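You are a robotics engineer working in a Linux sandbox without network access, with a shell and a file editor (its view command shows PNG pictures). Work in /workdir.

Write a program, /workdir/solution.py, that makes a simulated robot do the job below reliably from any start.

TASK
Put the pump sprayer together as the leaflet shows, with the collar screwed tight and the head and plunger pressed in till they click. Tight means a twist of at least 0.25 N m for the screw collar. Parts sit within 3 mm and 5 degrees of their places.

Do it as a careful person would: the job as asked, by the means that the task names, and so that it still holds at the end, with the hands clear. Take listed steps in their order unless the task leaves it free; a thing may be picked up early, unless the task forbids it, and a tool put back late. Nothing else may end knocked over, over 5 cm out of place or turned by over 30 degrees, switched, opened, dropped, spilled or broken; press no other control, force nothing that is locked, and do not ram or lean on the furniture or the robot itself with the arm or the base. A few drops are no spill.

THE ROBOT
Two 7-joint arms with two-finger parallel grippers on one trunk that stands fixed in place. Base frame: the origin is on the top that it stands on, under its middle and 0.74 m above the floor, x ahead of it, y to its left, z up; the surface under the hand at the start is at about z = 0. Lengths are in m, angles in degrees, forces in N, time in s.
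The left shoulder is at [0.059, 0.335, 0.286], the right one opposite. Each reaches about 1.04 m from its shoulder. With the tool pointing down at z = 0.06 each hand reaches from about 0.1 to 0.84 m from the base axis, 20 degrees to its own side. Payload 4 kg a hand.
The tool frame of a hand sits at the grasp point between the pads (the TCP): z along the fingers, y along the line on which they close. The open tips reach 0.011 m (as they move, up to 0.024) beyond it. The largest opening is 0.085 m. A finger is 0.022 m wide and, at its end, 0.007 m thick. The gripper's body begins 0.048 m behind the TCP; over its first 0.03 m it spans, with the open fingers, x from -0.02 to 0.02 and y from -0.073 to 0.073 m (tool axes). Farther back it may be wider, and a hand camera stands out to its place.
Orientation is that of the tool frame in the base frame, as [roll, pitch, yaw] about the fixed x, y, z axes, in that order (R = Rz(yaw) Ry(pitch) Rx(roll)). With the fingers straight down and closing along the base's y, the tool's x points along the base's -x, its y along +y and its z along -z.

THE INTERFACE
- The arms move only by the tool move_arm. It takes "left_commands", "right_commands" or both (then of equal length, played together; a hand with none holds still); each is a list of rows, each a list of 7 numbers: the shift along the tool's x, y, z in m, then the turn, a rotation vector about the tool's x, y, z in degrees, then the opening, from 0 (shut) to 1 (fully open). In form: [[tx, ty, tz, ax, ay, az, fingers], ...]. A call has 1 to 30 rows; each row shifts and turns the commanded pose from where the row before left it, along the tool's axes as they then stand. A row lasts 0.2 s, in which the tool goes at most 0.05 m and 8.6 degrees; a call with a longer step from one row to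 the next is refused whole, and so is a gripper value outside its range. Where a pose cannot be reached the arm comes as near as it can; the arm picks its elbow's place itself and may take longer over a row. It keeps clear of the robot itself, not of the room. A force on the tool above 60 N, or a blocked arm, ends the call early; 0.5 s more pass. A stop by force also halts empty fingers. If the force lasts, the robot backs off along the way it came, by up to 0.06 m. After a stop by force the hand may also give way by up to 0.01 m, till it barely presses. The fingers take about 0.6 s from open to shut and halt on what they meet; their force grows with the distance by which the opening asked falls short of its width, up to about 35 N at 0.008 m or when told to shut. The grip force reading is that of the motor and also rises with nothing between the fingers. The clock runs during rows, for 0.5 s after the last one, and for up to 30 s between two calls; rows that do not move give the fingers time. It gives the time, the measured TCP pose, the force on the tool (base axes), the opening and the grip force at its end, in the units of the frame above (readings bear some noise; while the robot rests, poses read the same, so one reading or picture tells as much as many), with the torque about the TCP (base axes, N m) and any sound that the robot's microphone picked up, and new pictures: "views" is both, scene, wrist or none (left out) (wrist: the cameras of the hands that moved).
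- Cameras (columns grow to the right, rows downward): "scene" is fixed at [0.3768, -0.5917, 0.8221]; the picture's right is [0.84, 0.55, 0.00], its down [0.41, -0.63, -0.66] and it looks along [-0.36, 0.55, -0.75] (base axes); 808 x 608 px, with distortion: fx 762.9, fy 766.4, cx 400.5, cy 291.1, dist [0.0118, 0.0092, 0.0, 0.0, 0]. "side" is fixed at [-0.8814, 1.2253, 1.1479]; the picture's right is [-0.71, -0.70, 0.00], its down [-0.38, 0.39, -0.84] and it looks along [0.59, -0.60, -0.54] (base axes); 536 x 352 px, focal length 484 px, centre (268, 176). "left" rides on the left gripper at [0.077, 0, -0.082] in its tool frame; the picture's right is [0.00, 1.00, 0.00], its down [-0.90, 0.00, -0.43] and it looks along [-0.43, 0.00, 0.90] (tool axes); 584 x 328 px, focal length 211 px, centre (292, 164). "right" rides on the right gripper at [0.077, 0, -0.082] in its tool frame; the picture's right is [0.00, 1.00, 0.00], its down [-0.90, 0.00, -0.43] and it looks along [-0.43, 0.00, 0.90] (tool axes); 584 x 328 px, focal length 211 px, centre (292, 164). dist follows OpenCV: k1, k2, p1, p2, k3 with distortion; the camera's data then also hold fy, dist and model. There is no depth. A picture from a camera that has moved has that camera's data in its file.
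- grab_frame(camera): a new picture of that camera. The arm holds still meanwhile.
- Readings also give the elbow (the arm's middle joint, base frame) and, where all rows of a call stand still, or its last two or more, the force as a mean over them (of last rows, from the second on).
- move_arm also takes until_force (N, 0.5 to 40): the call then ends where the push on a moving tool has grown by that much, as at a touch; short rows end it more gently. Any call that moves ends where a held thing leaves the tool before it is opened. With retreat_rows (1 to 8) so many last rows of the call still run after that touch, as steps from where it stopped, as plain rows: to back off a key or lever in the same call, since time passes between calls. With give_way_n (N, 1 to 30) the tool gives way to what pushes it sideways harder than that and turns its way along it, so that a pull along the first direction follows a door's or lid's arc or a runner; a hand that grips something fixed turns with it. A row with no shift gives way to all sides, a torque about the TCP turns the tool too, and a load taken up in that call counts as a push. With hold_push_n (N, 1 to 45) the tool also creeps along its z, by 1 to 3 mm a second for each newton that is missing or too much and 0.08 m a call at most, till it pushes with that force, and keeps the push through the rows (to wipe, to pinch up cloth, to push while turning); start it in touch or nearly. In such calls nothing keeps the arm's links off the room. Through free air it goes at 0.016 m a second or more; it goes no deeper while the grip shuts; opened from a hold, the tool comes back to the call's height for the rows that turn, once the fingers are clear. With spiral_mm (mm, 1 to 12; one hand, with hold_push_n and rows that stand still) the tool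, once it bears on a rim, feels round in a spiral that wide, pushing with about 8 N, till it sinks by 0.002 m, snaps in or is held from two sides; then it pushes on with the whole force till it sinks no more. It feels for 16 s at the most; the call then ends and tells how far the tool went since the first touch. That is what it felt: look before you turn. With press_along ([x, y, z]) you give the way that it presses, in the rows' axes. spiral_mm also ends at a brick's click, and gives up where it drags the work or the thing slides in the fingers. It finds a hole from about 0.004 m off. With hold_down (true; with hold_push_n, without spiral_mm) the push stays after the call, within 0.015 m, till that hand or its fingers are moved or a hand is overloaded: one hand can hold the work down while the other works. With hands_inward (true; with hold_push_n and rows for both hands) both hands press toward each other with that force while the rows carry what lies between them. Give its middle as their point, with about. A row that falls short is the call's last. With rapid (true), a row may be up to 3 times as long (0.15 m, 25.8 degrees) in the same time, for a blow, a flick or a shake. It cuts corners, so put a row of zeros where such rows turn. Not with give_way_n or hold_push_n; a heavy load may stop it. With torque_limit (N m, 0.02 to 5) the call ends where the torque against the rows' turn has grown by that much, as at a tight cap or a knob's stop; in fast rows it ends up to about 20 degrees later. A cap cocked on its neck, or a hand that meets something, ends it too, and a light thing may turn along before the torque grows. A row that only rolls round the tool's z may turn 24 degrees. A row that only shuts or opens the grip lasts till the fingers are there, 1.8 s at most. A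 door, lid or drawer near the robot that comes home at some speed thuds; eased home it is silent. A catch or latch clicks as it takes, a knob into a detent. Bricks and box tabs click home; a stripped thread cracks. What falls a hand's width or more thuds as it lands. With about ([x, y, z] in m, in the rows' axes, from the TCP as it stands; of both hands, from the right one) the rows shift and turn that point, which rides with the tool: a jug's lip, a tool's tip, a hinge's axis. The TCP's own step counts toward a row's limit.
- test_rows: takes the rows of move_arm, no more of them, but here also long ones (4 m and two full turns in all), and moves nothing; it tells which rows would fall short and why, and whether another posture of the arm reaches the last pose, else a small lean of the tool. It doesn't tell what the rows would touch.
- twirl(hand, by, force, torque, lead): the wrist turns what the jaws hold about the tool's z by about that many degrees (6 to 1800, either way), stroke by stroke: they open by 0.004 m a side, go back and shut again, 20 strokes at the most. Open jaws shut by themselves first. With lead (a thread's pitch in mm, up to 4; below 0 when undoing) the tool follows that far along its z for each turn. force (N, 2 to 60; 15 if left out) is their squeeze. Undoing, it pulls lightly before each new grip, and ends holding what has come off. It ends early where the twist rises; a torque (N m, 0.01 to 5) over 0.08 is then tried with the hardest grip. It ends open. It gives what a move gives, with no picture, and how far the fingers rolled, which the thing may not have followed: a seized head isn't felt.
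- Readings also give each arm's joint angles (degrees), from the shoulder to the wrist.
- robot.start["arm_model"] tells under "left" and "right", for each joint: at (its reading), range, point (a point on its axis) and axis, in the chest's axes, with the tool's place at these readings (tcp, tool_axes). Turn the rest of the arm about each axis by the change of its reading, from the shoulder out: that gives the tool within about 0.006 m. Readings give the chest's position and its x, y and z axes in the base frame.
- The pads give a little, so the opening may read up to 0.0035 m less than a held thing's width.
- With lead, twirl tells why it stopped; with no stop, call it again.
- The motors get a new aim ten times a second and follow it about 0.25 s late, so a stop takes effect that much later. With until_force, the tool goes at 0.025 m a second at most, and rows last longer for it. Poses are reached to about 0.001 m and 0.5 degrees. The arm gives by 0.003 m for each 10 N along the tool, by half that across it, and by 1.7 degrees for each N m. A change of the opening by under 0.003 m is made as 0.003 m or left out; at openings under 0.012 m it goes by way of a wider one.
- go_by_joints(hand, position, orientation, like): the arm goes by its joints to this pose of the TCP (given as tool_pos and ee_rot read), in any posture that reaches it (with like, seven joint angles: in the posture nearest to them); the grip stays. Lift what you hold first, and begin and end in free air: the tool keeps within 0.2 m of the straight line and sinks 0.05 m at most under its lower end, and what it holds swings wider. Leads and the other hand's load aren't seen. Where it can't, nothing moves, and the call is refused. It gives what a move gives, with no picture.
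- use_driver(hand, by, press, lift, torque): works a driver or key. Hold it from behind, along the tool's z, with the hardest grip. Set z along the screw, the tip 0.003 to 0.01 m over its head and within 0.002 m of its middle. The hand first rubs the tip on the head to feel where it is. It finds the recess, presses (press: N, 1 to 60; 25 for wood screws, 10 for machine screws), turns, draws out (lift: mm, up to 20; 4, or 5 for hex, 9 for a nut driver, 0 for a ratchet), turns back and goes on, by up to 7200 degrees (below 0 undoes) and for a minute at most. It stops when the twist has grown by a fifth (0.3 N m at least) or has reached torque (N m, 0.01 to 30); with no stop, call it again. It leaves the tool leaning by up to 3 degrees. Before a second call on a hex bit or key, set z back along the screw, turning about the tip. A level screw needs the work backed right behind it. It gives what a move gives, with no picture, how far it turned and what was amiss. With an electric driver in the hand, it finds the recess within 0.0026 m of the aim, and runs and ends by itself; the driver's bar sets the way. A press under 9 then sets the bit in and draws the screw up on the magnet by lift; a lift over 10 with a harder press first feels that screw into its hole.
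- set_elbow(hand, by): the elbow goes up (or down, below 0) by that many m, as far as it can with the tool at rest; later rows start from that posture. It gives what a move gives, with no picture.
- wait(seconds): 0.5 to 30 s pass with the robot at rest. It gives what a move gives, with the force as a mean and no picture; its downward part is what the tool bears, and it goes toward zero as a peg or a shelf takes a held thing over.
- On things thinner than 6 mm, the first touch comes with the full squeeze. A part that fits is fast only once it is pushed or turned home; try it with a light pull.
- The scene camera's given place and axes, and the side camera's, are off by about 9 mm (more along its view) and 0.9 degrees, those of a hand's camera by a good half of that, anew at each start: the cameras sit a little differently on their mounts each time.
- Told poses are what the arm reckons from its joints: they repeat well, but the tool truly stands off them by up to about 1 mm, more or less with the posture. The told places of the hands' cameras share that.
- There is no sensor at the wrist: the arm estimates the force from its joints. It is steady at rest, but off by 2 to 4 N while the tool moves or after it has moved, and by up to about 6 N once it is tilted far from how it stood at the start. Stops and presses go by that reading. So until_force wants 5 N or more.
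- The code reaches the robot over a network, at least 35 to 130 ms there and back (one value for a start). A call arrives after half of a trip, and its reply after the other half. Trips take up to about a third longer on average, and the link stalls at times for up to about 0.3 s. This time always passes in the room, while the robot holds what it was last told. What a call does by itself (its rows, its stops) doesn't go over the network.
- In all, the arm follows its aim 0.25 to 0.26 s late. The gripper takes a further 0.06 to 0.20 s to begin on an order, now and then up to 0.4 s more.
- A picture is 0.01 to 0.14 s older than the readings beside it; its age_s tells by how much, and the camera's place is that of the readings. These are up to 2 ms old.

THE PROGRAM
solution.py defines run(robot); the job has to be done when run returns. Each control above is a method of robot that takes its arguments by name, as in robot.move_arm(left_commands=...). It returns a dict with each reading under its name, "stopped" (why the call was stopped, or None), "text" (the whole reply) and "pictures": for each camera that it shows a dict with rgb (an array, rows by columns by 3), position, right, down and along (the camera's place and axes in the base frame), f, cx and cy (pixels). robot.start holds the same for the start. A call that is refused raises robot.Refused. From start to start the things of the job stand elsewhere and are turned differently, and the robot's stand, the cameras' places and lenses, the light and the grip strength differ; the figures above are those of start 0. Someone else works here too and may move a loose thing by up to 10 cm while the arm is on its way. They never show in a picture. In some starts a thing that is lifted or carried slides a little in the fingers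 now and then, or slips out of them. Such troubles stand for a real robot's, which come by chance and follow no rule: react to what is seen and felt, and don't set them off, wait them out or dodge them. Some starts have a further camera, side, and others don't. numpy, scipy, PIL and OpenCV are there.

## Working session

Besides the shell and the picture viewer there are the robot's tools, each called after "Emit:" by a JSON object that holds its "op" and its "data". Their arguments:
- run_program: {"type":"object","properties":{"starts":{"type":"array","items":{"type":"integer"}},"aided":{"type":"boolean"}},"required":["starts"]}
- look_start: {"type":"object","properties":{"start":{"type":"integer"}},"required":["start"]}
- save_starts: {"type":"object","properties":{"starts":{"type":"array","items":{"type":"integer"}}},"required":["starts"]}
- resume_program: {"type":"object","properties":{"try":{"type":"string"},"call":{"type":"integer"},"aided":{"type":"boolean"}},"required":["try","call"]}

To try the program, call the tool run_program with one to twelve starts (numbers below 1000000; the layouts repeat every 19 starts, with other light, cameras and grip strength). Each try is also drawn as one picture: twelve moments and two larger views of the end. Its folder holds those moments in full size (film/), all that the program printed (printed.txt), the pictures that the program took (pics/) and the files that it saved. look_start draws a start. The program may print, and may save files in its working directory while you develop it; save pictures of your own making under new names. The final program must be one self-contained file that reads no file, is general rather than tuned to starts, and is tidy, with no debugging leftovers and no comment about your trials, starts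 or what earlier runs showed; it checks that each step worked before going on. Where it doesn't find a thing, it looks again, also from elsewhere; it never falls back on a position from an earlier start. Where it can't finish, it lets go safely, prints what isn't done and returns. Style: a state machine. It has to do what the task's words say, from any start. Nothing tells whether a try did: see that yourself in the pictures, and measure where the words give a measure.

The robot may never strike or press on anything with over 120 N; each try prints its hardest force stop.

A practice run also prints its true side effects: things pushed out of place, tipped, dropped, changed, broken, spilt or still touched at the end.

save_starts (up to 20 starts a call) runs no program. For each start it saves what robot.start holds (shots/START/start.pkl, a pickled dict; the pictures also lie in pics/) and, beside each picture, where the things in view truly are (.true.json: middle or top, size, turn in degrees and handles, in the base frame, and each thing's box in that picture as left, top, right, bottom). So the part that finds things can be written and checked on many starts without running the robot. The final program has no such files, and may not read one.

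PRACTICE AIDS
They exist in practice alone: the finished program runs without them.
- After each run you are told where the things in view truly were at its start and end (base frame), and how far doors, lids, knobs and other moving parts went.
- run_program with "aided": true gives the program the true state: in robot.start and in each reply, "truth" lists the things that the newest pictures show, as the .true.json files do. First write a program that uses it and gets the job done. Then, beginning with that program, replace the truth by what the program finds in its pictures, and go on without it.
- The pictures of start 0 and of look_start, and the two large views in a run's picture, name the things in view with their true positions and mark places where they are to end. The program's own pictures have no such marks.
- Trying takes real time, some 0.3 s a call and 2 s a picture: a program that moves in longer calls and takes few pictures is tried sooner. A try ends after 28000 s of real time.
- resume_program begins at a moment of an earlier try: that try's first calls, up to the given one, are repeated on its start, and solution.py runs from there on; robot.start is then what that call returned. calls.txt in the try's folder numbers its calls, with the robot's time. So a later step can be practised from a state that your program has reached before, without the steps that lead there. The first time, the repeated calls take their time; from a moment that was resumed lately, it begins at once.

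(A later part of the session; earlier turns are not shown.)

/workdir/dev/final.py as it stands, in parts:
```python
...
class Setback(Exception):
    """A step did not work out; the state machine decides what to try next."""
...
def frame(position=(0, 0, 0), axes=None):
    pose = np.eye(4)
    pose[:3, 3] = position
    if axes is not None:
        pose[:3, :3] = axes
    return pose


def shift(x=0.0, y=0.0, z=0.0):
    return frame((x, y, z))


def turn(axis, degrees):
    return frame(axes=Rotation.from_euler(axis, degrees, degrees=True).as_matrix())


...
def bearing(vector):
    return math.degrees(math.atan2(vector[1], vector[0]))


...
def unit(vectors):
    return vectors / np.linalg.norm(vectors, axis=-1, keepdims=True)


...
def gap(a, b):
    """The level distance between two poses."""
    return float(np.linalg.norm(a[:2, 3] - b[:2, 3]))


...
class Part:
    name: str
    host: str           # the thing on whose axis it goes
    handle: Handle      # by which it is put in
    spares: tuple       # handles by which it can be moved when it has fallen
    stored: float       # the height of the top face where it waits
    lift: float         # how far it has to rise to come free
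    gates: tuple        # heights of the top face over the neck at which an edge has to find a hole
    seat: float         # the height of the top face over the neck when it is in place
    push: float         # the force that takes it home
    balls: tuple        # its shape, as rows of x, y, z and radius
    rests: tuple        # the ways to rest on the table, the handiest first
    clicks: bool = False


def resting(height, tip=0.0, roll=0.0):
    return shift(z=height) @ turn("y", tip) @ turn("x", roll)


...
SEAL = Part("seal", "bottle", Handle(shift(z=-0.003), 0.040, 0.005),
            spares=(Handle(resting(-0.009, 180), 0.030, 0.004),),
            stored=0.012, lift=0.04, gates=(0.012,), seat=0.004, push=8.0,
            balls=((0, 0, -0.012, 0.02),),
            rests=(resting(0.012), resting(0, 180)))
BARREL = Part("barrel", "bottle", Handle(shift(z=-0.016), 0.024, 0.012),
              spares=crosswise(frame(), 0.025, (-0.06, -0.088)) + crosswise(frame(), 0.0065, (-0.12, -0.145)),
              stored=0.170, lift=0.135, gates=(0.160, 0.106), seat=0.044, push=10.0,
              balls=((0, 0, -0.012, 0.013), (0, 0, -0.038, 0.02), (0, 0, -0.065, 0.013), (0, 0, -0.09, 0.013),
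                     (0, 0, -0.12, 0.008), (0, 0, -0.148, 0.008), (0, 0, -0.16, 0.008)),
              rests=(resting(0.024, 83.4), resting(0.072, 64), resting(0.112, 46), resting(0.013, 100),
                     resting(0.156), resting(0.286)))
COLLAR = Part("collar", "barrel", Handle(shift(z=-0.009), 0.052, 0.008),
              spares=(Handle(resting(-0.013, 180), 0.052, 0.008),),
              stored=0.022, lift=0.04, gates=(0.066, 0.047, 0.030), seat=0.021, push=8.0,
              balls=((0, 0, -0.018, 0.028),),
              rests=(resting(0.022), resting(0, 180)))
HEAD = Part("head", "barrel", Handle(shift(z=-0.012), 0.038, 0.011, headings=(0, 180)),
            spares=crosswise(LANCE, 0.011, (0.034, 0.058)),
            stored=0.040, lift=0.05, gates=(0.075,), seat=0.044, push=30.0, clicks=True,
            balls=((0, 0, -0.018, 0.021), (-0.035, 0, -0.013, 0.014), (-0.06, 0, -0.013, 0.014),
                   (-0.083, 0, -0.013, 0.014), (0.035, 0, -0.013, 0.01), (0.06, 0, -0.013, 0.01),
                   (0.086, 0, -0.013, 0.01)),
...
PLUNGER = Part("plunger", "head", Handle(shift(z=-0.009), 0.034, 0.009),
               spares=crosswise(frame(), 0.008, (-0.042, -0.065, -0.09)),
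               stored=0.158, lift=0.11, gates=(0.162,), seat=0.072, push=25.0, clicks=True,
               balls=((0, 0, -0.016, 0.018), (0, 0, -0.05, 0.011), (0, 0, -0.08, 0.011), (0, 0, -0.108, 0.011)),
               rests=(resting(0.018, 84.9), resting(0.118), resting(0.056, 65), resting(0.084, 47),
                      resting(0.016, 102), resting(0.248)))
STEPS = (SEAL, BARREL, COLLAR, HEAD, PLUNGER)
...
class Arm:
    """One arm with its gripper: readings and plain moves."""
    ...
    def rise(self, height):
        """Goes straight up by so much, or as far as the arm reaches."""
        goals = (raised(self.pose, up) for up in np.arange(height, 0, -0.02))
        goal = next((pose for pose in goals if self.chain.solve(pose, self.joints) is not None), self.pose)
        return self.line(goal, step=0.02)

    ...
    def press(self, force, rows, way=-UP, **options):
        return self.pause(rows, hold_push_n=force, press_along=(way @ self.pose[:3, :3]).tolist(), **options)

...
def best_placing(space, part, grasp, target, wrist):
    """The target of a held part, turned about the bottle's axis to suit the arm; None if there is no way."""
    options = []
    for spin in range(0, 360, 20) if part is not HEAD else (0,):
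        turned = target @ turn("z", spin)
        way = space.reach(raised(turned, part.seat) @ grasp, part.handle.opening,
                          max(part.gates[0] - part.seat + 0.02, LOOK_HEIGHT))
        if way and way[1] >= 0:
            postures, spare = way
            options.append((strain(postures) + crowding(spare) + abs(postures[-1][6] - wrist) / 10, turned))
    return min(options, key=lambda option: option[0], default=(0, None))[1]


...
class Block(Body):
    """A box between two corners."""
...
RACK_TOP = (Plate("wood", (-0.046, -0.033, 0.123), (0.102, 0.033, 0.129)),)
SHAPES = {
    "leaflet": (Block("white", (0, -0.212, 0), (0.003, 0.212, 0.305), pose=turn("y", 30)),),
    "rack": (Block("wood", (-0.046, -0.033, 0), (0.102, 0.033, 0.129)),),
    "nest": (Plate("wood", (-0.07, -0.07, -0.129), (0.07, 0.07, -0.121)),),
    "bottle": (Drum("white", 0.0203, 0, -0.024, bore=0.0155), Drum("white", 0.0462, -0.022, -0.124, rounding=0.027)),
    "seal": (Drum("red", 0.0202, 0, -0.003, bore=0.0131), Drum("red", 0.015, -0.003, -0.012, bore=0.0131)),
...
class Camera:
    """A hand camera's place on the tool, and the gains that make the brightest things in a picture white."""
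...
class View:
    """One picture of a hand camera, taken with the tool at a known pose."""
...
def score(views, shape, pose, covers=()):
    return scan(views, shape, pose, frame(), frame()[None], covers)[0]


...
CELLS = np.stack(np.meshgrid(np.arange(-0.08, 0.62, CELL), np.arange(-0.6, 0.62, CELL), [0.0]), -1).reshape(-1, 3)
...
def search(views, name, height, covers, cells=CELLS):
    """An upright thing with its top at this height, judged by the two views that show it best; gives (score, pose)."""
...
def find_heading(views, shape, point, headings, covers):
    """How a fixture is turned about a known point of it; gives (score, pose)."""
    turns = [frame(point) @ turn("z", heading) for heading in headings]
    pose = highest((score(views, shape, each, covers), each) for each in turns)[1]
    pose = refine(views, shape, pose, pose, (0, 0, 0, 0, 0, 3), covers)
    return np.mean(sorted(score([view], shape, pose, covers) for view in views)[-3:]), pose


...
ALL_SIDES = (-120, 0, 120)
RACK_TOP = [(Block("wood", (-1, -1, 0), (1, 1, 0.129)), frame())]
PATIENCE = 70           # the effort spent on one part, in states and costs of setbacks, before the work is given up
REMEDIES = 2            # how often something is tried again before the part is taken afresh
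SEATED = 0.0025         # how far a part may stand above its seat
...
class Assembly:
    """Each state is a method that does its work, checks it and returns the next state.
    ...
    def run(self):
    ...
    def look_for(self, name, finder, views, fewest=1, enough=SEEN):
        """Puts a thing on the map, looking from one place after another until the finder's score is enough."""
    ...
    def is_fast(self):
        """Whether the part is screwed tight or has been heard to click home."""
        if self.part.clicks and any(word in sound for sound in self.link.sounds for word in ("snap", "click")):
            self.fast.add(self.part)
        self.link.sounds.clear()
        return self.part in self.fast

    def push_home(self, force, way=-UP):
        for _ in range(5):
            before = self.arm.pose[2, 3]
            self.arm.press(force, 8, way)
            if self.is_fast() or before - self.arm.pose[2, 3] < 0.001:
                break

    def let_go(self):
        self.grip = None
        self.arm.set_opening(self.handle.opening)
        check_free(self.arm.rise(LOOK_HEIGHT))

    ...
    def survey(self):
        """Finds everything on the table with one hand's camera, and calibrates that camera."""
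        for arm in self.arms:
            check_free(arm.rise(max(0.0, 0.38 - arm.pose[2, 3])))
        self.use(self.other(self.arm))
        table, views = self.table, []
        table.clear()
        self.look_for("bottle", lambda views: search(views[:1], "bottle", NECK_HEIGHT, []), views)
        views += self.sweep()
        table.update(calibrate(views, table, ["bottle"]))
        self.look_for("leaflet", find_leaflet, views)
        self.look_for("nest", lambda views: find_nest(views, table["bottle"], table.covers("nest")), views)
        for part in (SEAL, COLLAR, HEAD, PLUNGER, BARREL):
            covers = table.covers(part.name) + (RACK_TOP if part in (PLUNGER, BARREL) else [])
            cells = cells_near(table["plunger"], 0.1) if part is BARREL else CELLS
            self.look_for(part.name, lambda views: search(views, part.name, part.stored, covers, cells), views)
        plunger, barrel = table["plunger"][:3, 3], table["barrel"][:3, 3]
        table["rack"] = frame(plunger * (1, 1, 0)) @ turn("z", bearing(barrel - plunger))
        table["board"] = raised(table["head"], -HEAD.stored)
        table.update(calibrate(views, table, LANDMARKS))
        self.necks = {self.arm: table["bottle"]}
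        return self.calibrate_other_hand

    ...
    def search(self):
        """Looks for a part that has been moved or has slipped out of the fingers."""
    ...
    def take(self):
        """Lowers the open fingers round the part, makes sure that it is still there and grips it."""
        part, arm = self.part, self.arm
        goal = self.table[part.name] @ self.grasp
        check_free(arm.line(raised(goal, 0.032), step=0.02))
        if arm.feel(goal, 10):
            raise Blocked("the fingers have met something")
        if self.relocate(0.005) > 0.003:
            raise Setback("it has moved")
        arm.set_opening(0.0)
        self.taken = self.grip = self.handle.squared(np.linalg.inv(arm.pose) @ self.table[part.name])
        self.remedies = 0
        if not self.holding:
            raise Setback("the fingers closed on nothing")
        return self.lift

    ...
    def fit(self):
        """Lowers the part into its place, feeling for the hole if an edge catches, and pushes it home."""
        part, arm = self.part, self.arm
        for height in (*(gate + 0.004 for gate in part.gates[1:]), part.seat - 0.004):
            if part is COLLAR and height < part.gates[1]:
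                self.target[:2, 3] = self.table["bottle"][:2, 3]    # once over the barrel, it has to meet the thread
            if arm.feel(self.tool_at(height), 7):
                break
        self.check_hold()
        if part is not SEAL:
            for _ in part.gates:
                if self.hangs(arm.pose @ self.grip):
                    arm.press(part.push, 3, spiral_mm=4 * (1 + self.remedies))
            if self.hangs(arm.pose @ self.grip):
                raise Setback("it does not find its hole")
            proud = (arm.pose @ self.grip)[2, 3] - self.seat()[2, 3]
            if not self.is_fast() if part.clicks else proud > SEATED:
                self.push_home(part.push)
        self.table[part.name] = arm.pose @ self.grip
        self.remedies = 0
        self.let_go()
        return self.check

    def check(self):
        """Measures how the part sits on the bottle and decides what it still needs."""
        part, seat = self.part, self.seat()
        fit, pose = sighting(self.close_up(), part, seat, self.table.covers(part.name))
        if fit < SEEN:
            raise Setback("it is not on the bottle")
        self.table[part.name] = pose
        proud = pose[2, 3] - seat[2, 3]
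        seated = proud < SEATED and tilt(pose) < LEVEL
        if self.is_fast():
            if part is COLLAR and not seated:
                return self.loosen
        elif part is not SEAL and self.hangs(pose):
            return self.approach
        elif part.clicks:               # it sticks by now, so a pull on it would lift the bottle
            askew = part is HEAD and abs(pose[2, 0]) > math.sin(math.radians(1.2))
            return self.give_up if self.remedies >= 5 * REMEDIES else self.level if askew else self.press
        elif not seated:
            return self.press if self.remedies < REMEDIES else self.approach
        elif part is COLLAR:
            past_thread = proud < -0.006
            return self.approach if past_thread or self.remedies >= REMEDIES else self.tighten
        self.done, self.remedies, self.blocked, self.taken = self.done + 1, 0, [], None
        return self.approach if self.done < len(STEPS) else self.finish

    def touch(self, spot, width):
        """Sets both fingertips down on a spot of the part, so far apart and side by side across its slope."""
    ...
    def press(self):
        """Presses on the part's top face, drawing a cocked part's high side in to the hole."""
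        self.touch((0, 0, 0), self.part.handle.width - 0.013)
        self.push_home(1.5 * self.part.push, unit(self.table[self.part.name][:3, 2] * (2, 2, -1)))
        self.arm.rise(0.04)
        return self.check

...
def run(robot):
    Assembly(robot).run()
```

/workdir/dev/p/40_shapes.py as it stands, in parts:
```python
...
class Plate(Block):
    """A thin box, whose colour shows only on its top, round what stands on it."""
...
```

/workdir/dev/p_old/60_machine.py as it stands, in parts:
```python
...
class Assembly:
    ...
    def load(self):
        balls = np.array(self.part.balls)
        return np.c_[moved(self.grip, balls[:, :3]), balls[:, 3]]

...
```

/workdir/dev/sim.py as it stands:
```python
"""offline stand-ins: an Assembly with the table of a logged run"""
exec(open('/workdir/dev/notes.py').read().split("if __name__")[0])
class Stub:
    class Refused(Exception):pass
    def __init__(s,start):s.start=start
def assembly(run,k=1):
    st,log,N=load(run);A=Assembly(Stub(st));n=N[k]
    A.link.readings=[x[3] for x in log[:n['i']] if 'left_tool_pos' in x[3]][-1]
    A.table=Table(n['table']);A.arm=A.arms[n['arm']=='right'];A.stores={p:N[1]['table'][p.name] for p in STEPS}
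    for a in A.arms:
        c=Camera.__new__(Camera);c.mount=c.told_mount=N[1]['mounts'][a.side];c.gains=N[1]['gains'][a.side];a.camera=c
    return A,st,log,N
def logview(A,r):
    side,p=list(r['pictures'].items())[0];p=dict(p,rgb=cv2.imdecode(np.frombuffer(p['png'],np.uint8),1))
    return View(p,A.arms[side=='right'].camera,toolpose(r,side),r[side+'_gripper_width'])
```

View /workdir/v/a.png

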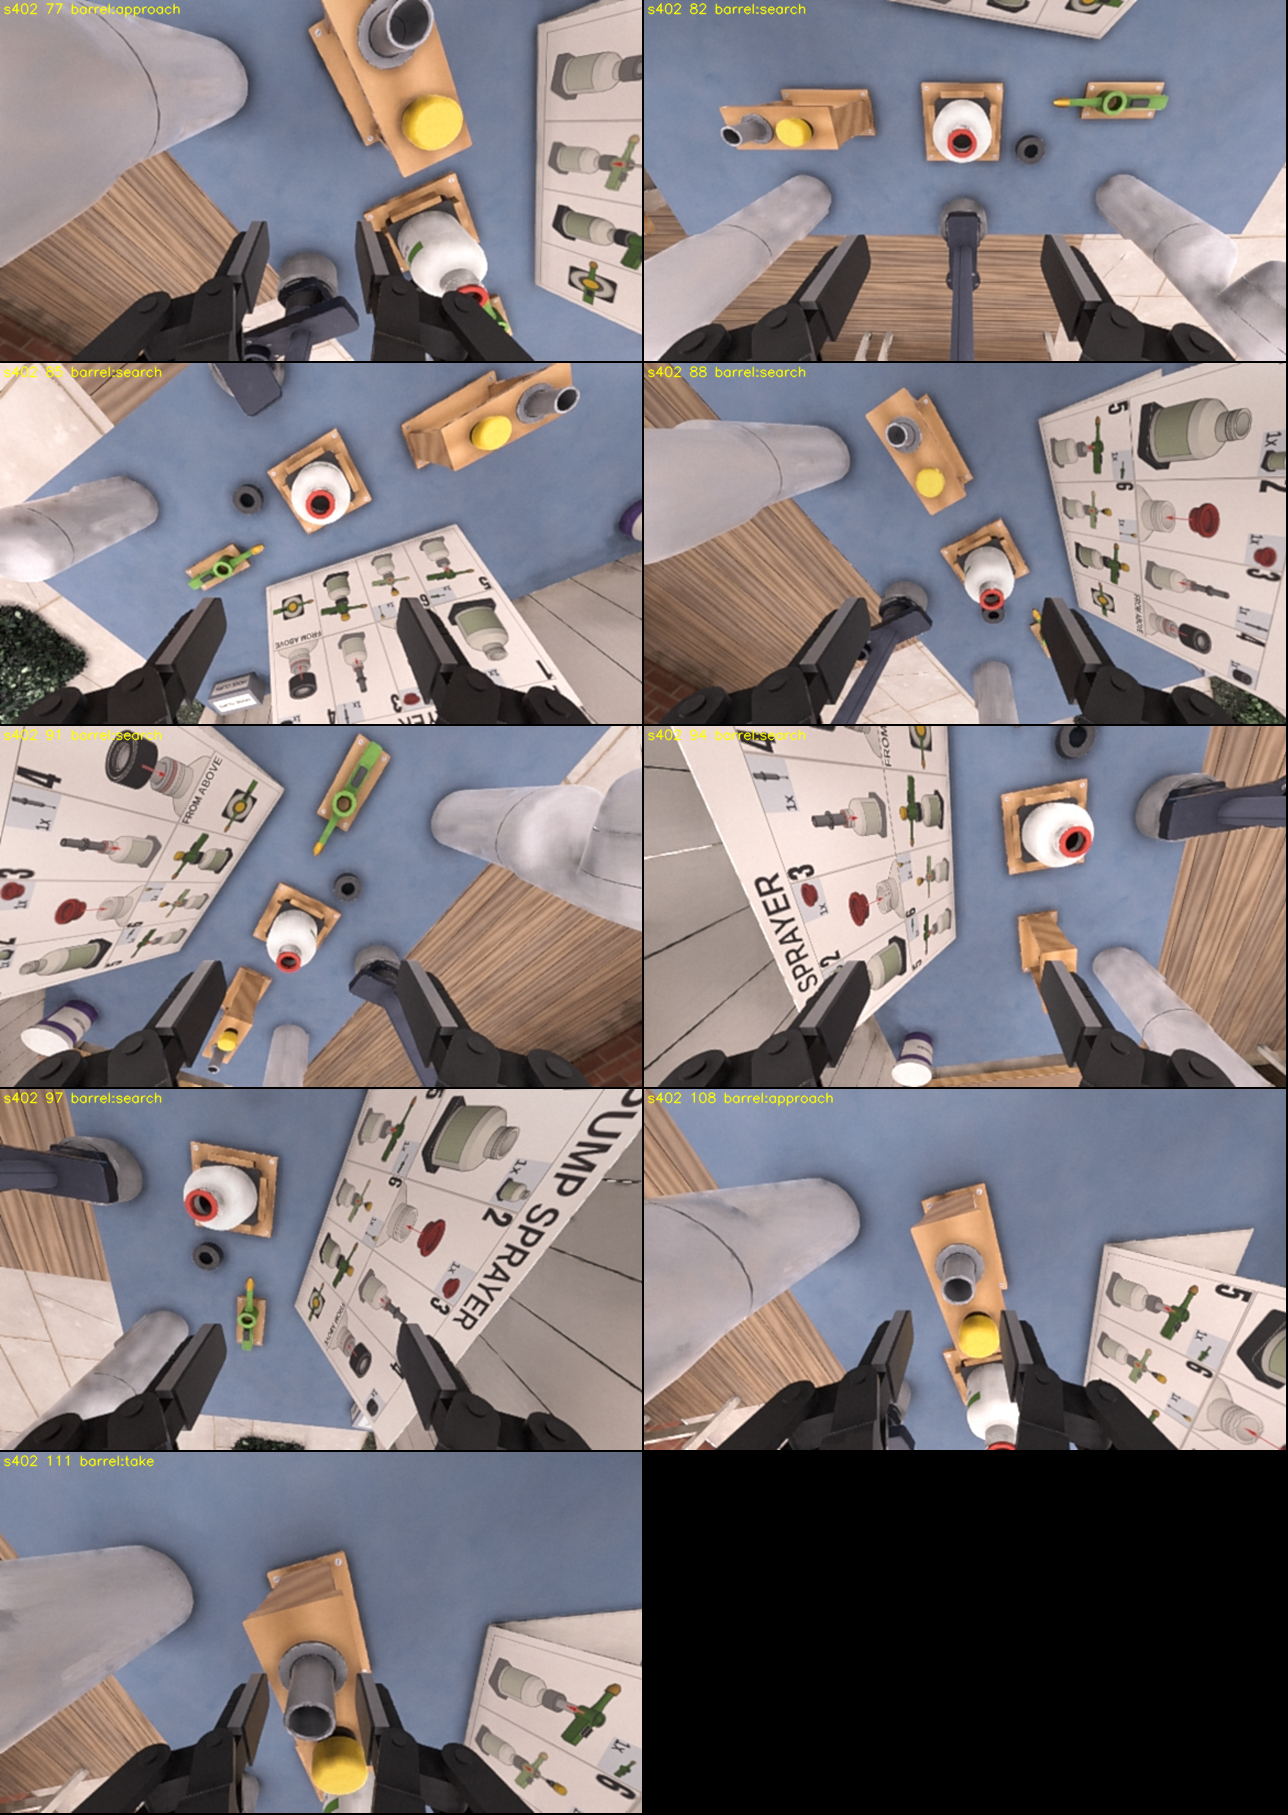

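```bash
cd /workdir; export OMP_NUM_THREADS=1; python - <<'E'
p='dev/p/60_machine.py';s=open(p).read()
s=s.replace('RACK_TOP = [(Block("wood", (-1, -1, 0), (1, 1, 0.129)), frame())]','RACK_LEVEL = [(Block("wood", (-1, -1, 0), (1, 1, 0.129)), frame())]   # hides what hangs inside the rack\nBARREL_HOLE = shift(x=0.06)     # in the rack, from the plunger\'s hole')
a=s.index('        self.look_for("nest"');b=s.index('        table["board"]')
s=s[:a]+'''        look_for_fixture("nest", SHAPES["nest"], table["bottle"][:3, 3], range(45, 135, 2))
        for part in (SEAL, COLLAR, HEAD):
            look_for_part(part, [], CELLS)
        look_for_part(PLUNGER, RACK_LEVEL, CELLS)
        look_for_fixture("rack", RACK_TOP, table["plunger"][:3, 3] * (1, 1, 0), range(0, 360, 2))
        look_for_part(BARREL, [], (table["rack"] @ BARREL_HOLE)[None, :3, 3])
        table["barrel"][:3, :3] = table["rack"][:3, :3]
'''+s[b:]
s=s.replace('''        table, views = self.table, []
        table.clear()
''','''        table, views = self.table, []

        def look_for_fixture(name, shape, point, headings):
            self.look_for(name, lambda views: find_heading(views, shape, point, headings, table.covers(name)), views)

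        def look_for_part(part, more_covers, cells):
            covers = table.covers(part.name) + more_covers
            self.look_for(part.name, lambda views: search(views, part.name, part.stored, covers, cells), views)

        table.clear()
''')
open(p,'w').write(s)
E
sed -i 's/,.find_nest.)/,"find_heading")/' dev/trace.py; cat dev/p/[1-6]*.py > dev/final.py; python /tmp/rack.py && echo ok
```

```text
ok
```

View /workdir/v/a.png

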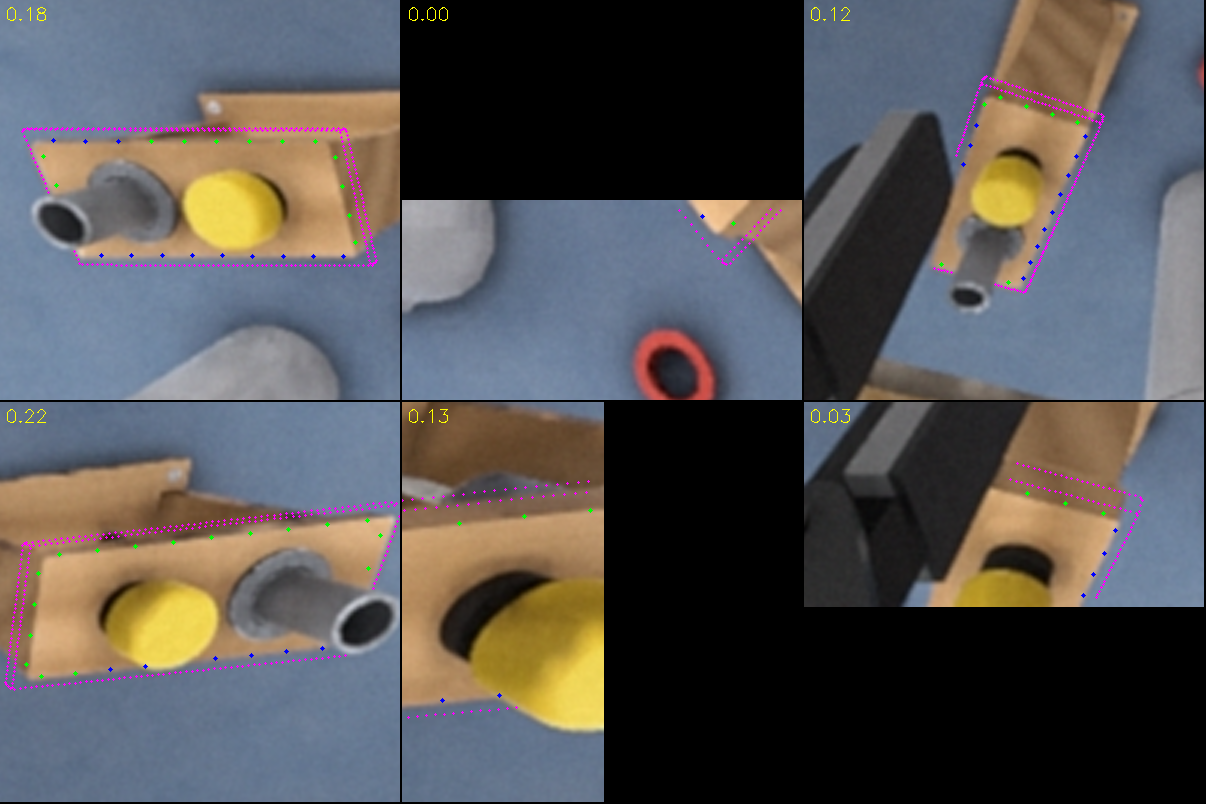

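```bash
cd /workdir; export OMP_NUM_THREADS=1; cat > /tmp/rack2.py <<'E'
exec(open('/workdir/dev/sim.py').read())
D=[]
for run in('032_start401','032_start408','030_start304','032_start407'):
    A,st,log,N=assembly(run,0)
    views=[logview(A,r) for t,n,kw,r in log if t=='seal:survey' and r.get('pictures')]
    pose=frame((*A.table['plunger'][:2,3],0))@turn('z',90);D.append((views,pose,A.table.covers('rack')))
def f(p): return np.mean([np.mean(sorted(score([v],(Plate('wood',(p[0],-p[2],p[3]-p[4]),(p[1],p[2],p[3])),),pose,c) for v in V)[-3:]) for V,pose,c in D])
p=np.array([-0.04,0.1,0.028,0.1316,0.006]);best=f(p);print(best)
for it in range(3):
    for i in range(5):
        for d in(-0.001,0.001,-0.0005,0.0005):
            q=p.copy();q[i]+=d;s=f(q)
            if s>best:p,best=q,s
    print(p,best)
E
python /tmp/rack2.py; cat dev/t_survey.py | head -40
```

```text
0.8136656234661739
[-0.0395  0.0985  0.028   0.1311  0.0045] 0.895510067542394
[-0.0395  0.0985  0.028   0.1311  0.0035] 0.9060519337654114
[-0.04    0.098   0.028   0.1311  0.002 ] 0.9395926296710968
exec(open('/workdir/dev/sim.py').read())
def job(run):
    A,st,log,N=assembly(run);V=[logview(A,r) for t,n,kw,r in log[:N[0]['i']] if r.get('pictures')];T=truth_at(st,log,N[0]['i']);o=[]
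    table=Table({k:A.table[k] for k in('bottle','leaflet','nest','seal','collar')})
    t=time.process_time();f,p=search(V,'head',HEAD.stored,table.covers('head'))
    return run[4:]+' %.2f %.1f %.1f %.0fs'%(f,gap(p,N[0]['table']['head'])*1e3,angle_between(p,N[0]['table']['head']),time.process_time()-t)
if __name__=='__main__':
    with Pool(2) as P:
        print(' | '.join(P.map(job,sorted(f.split('/')[3] for f in glob.glob('/workdir/runs/02[01]*/notes.pkl')+glob.glob('/workdir/runs/01[89]*/notes.pkl')))))
```

```bash
cd /workdir; export OMP_NUM_THREADS=1; sed -i 's/RACK_TOP = (Plate("wood", .*/RACK_TOP = (Plate("wood", (-0.04, -0.028, 0.128), (0.098, 0.028, 0.131)),)/' dev/p/40_shapes.py; cat dev/p/[1-6]*.py > dev/final.py; cat > dev/t_survey.py <<'E'
"""replays the pictures of each logged survey through the present survey state"""
exec(open('/workdir/dev/sim.py').read())
S=[]
def rec(name):
    fn=globals()[name]
    def g(*a,**k):
        r=fn(*a,**k);S.append(round(float(r[0]),2));return r
    globals()[name]=g
for n_ in('search','find_leaflet','find_heading'):rec(n_)
def travel(*a,**k):pass
def job(run):
    st,log,N=load(run);n=N[0];A=Assembly(Stub(st));S.clear()
    shots=[r for t,_,kw,r in log[:n['i']] if r.get('pictures')]
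    def look(arm):
        if not shots:raise Setback('no more pictures')
        r=shots.pop(0);A.link.readings=r;p=r['pictures'][arm.side];p=dict(p,rgb=cv2.imdecode(np.frombuffer(p['png'],np.uint8),1))
        arm.camera=arm.camera or Camera(p,arm.pose);return View(p,arm.camera,arm.pose,arm.width)
    Arm.look=look;Arm.rise=Arm.set_opening=lambda *a:{'stopped':None}
    A.sweep=lambda:[A.arm.look() for _ in range(min(6,len(shots)))]
    t=time.process_time()
    try:A.survey()
    except Setback as e:return run,str(e),S[:]
    T=A.table;ref=N[1]['table'] if 'barrel' in N[1]['table'] else T
    return run[1:3]+'.'+run[9:],S[:],[round(gap(T[p.name],ref[p.name])*1e3) for p in STEPS],round(bearing(T['rack'][:3,0])-90,1),round(bearing(T['nest'][:3,0])-90,1),round(time.process_time()-t)
if __name__=='__main__':
    runs={f.split('start')[1].split('/')[0]:f.split('/')[3] for f in sorted(glob.glob('/workdir/runs/0[1-9]*/notes.pkl')) if int(f.split('/')[3][:3])>=18 and (lambda N:N and N[0]['state']=='survey' and len(N)>1)(pickle.load(open(f,'rb')))}
    with Pool(2) as P:R=P.map(job,list(runs.values()),1)
    print([r for r in R if len(r)==3]);R=[r for r in R if len(r)>3];print(len(R),[r for r in R if len(r[1])!=9]);R=[r for r in R if len(r[1])==9]
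    for k,nm in enumerate('bottle leaflet nest seal collar head plunger rack barrel'.split()):print(nm,sorted((r[1][k],r[0]) for r in R)[:4],np.median([r[1][k] for r in R]))
    print(sorted(((max(r[2]),r[0],r[2]) for r in R),reverse=True)[:5])
    for k in(3,4,5):print(sorted(((abs(r[k]),r[0]) for r in R),reverse=True)[:4])
E
(python dev/t_survey.py > /tmp/survey.txt 2>&1 &); python - <<'E'
p='dev/p/60_machine.py';s=open(p).read()
s=s.replace('''            if not self.is_fast() if part.clicks else proud > SEATED:
                self.push_home(part.push)
''','''            if not self.is_fast() if part.clicks else proud > SEATED:
                arm.press(part.push, 8)
''')
a=s.index("    def push_home(");b=s.index("    def let_go(")
s=s[:a]+s[b:]
s=s.replace('''        self.touch((0, 0, 0), self.part.handle.width - 0.013)
        self.push_home(1.5 * self.part.push, unit(self.table[self.part.name][:3, 2] * (2, 2, -1)))
        self.arm.rise(0.04)
''','''        part, arm = self.part, self.arm
        self.touch((0, 0, 0), part.handle.width - 0.013)
        for _ in range(5):
            before = arm.pose[2, 3]
            arm.press(min(1.5 * part.push, 45), 8, way=unit(self.table[part.name][:3, 2] * (2, 2, -1)))
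            if self.is_fast() or before - arm.pose[2, 3] < 0.001:
                break
        arm.rise(0.04)
''').replace("min(1.5 * part.push, 45)","1.5 * part.push")
s=s.replace('''        if self.is_fast():
            if part is COLLAR and not seated:
                return self.loosen
''','''        if self.is_fast():
            if not seated and part is COLLAR:
                return self.loosen
            if not seated and self.remedies < REMEDIES:
                return self.press
''')
open(p,'w').write(s)
p='dev/p/15_parts.py';s=open(p).read()
s=s.replace('''    clicks: bool = False
''','''    clicks: bool = False
    spins: range = range(0, 360, 20)    # the angles about its axis at which it may go in
''')
s=s.replace('''                     resting(0.156), resting(0.286)))''','''                     resting(0.156), resting(0.286)),
              spins=range(0, 360, 90))  # at other angles to the head, the two bind''')
s=s.replace("push=30.0, clicks=True,","push=30.0, clicks=True, spins=range(1),")
open(p,'w').write(s)
p='dev/p/30_plan.py';s=open(p).read()
s=s.replace("for spin in range(0, 360, 20) if part is not HEAD else (0,):","for spin in part.spins:")
open(p,'w').write(s)
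E
grep -n "push_home" dev/p/*; cat dev/t_plans.py | head -30
```

```text
exec(open('/workdir/dev/sim.py').read())
def chain(A,part):
    o=[];A.done=STEPS.index(part)
    for _ in range(4):
        place=A.table[part.name];t=time.process_time()
        r=next(itertools.chain(A.plans(place),A.plans(place,False)),None)
        if r is None:o.append('none');break
        arm,h,g=r;d=h is part.handle;o.append(f'{place[:3,3].round(2)} t{tilt(place):.0f} {arm.side[0]} {h.pose[:3,3]} tilt{180-tilt(place@g):.0f} direct={d} {time.process_time()-t:.0f}s')
        if d:break
        grip=np.linalg.inv(g);goals=list(itertools.islice(layings(A.space(arm,part),part,grip,h.opening),16));A.arm=arm
        laid=next((x for x in goals if any(A.plans(x@grip))),goals[0])@grip
        # let it settle into the nearest rest
        rest=min(part.rests if part.name!='barrel' and part.name!='plunger' else part.rests[:1],key=lambda r:-(r[2,:3]@laid[2,:3]))
        R=Rotation.align_vectors([rest[2,:3]],[laid[2,:3]])[0].as_matrix();o[-1]+=' drop%.0f'%math.degrees(math.acos(min(1,rest[2,:3]@laid[2,:3])))
        A.table[part.name]=frame((*laid[:2,3],rest[2,3]),laid[:3,:3]@R.T)
    return '\n   '.join(o)
def job(a):
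    run,i=a
    st,log,N=load(run);k=[k for k,n in enumerate(N) if n['i']==i][0]
    A,st,log,N=assembly(run,k);part=[p for p in STEPS if p.name==N[k]['part']][0]
    return run+'\n   '+chain(A,part)
def job2(a):
    run,name,k,xy,h=a;A,st,log,N=assembly(run,1);part=[p for p in STEPS if p.name==name][0]
    A.table[name]=frame((*xy,0))@turn('z',h)@part.rests[k]
    return str(a)+'\n   '+chain(A,part)
if __name__=='__main__':
  with Pool(2) as P:
    for o in P.imap(job,(('024_start205',100),('024_start205',131),('024_start202',87),('024_start204',88))):print(o,flush=True)
    for o in P.imap(job2,[('024_start200',*x) for x in (('seal',1,(0.2,0.13),0),('collar',1,(0.15,-0.13),0),('head',1,(0.3,-0.13),30),('head',2,(0.3,-0.13),0),('head',3,(0.3,-0.13),0),('plunger',0,(0.3,0.1),0),('plunger',0,(0.15,0.12),70))]):print(o,flush=True)
```

```bash
cat /tmp/survey.txt | tail -150; cd /workdir; ls; wc -l dev/p/*
```

```text
dev
pics
rect_leaf.py
runs
shots
solution.py
start0
v
  223 dev/p/10_geometry.py
  110 dev/p/15_parts.py
  121 dev/p/20_arm.py
  240 dev/p/30_plan.py
  139 dev/p/40_shapes.py
  214 dev/p/45_vision.py
  191 dev/p/50_finding.py
  502 dev/p/60_machine.py
 1740 total
```

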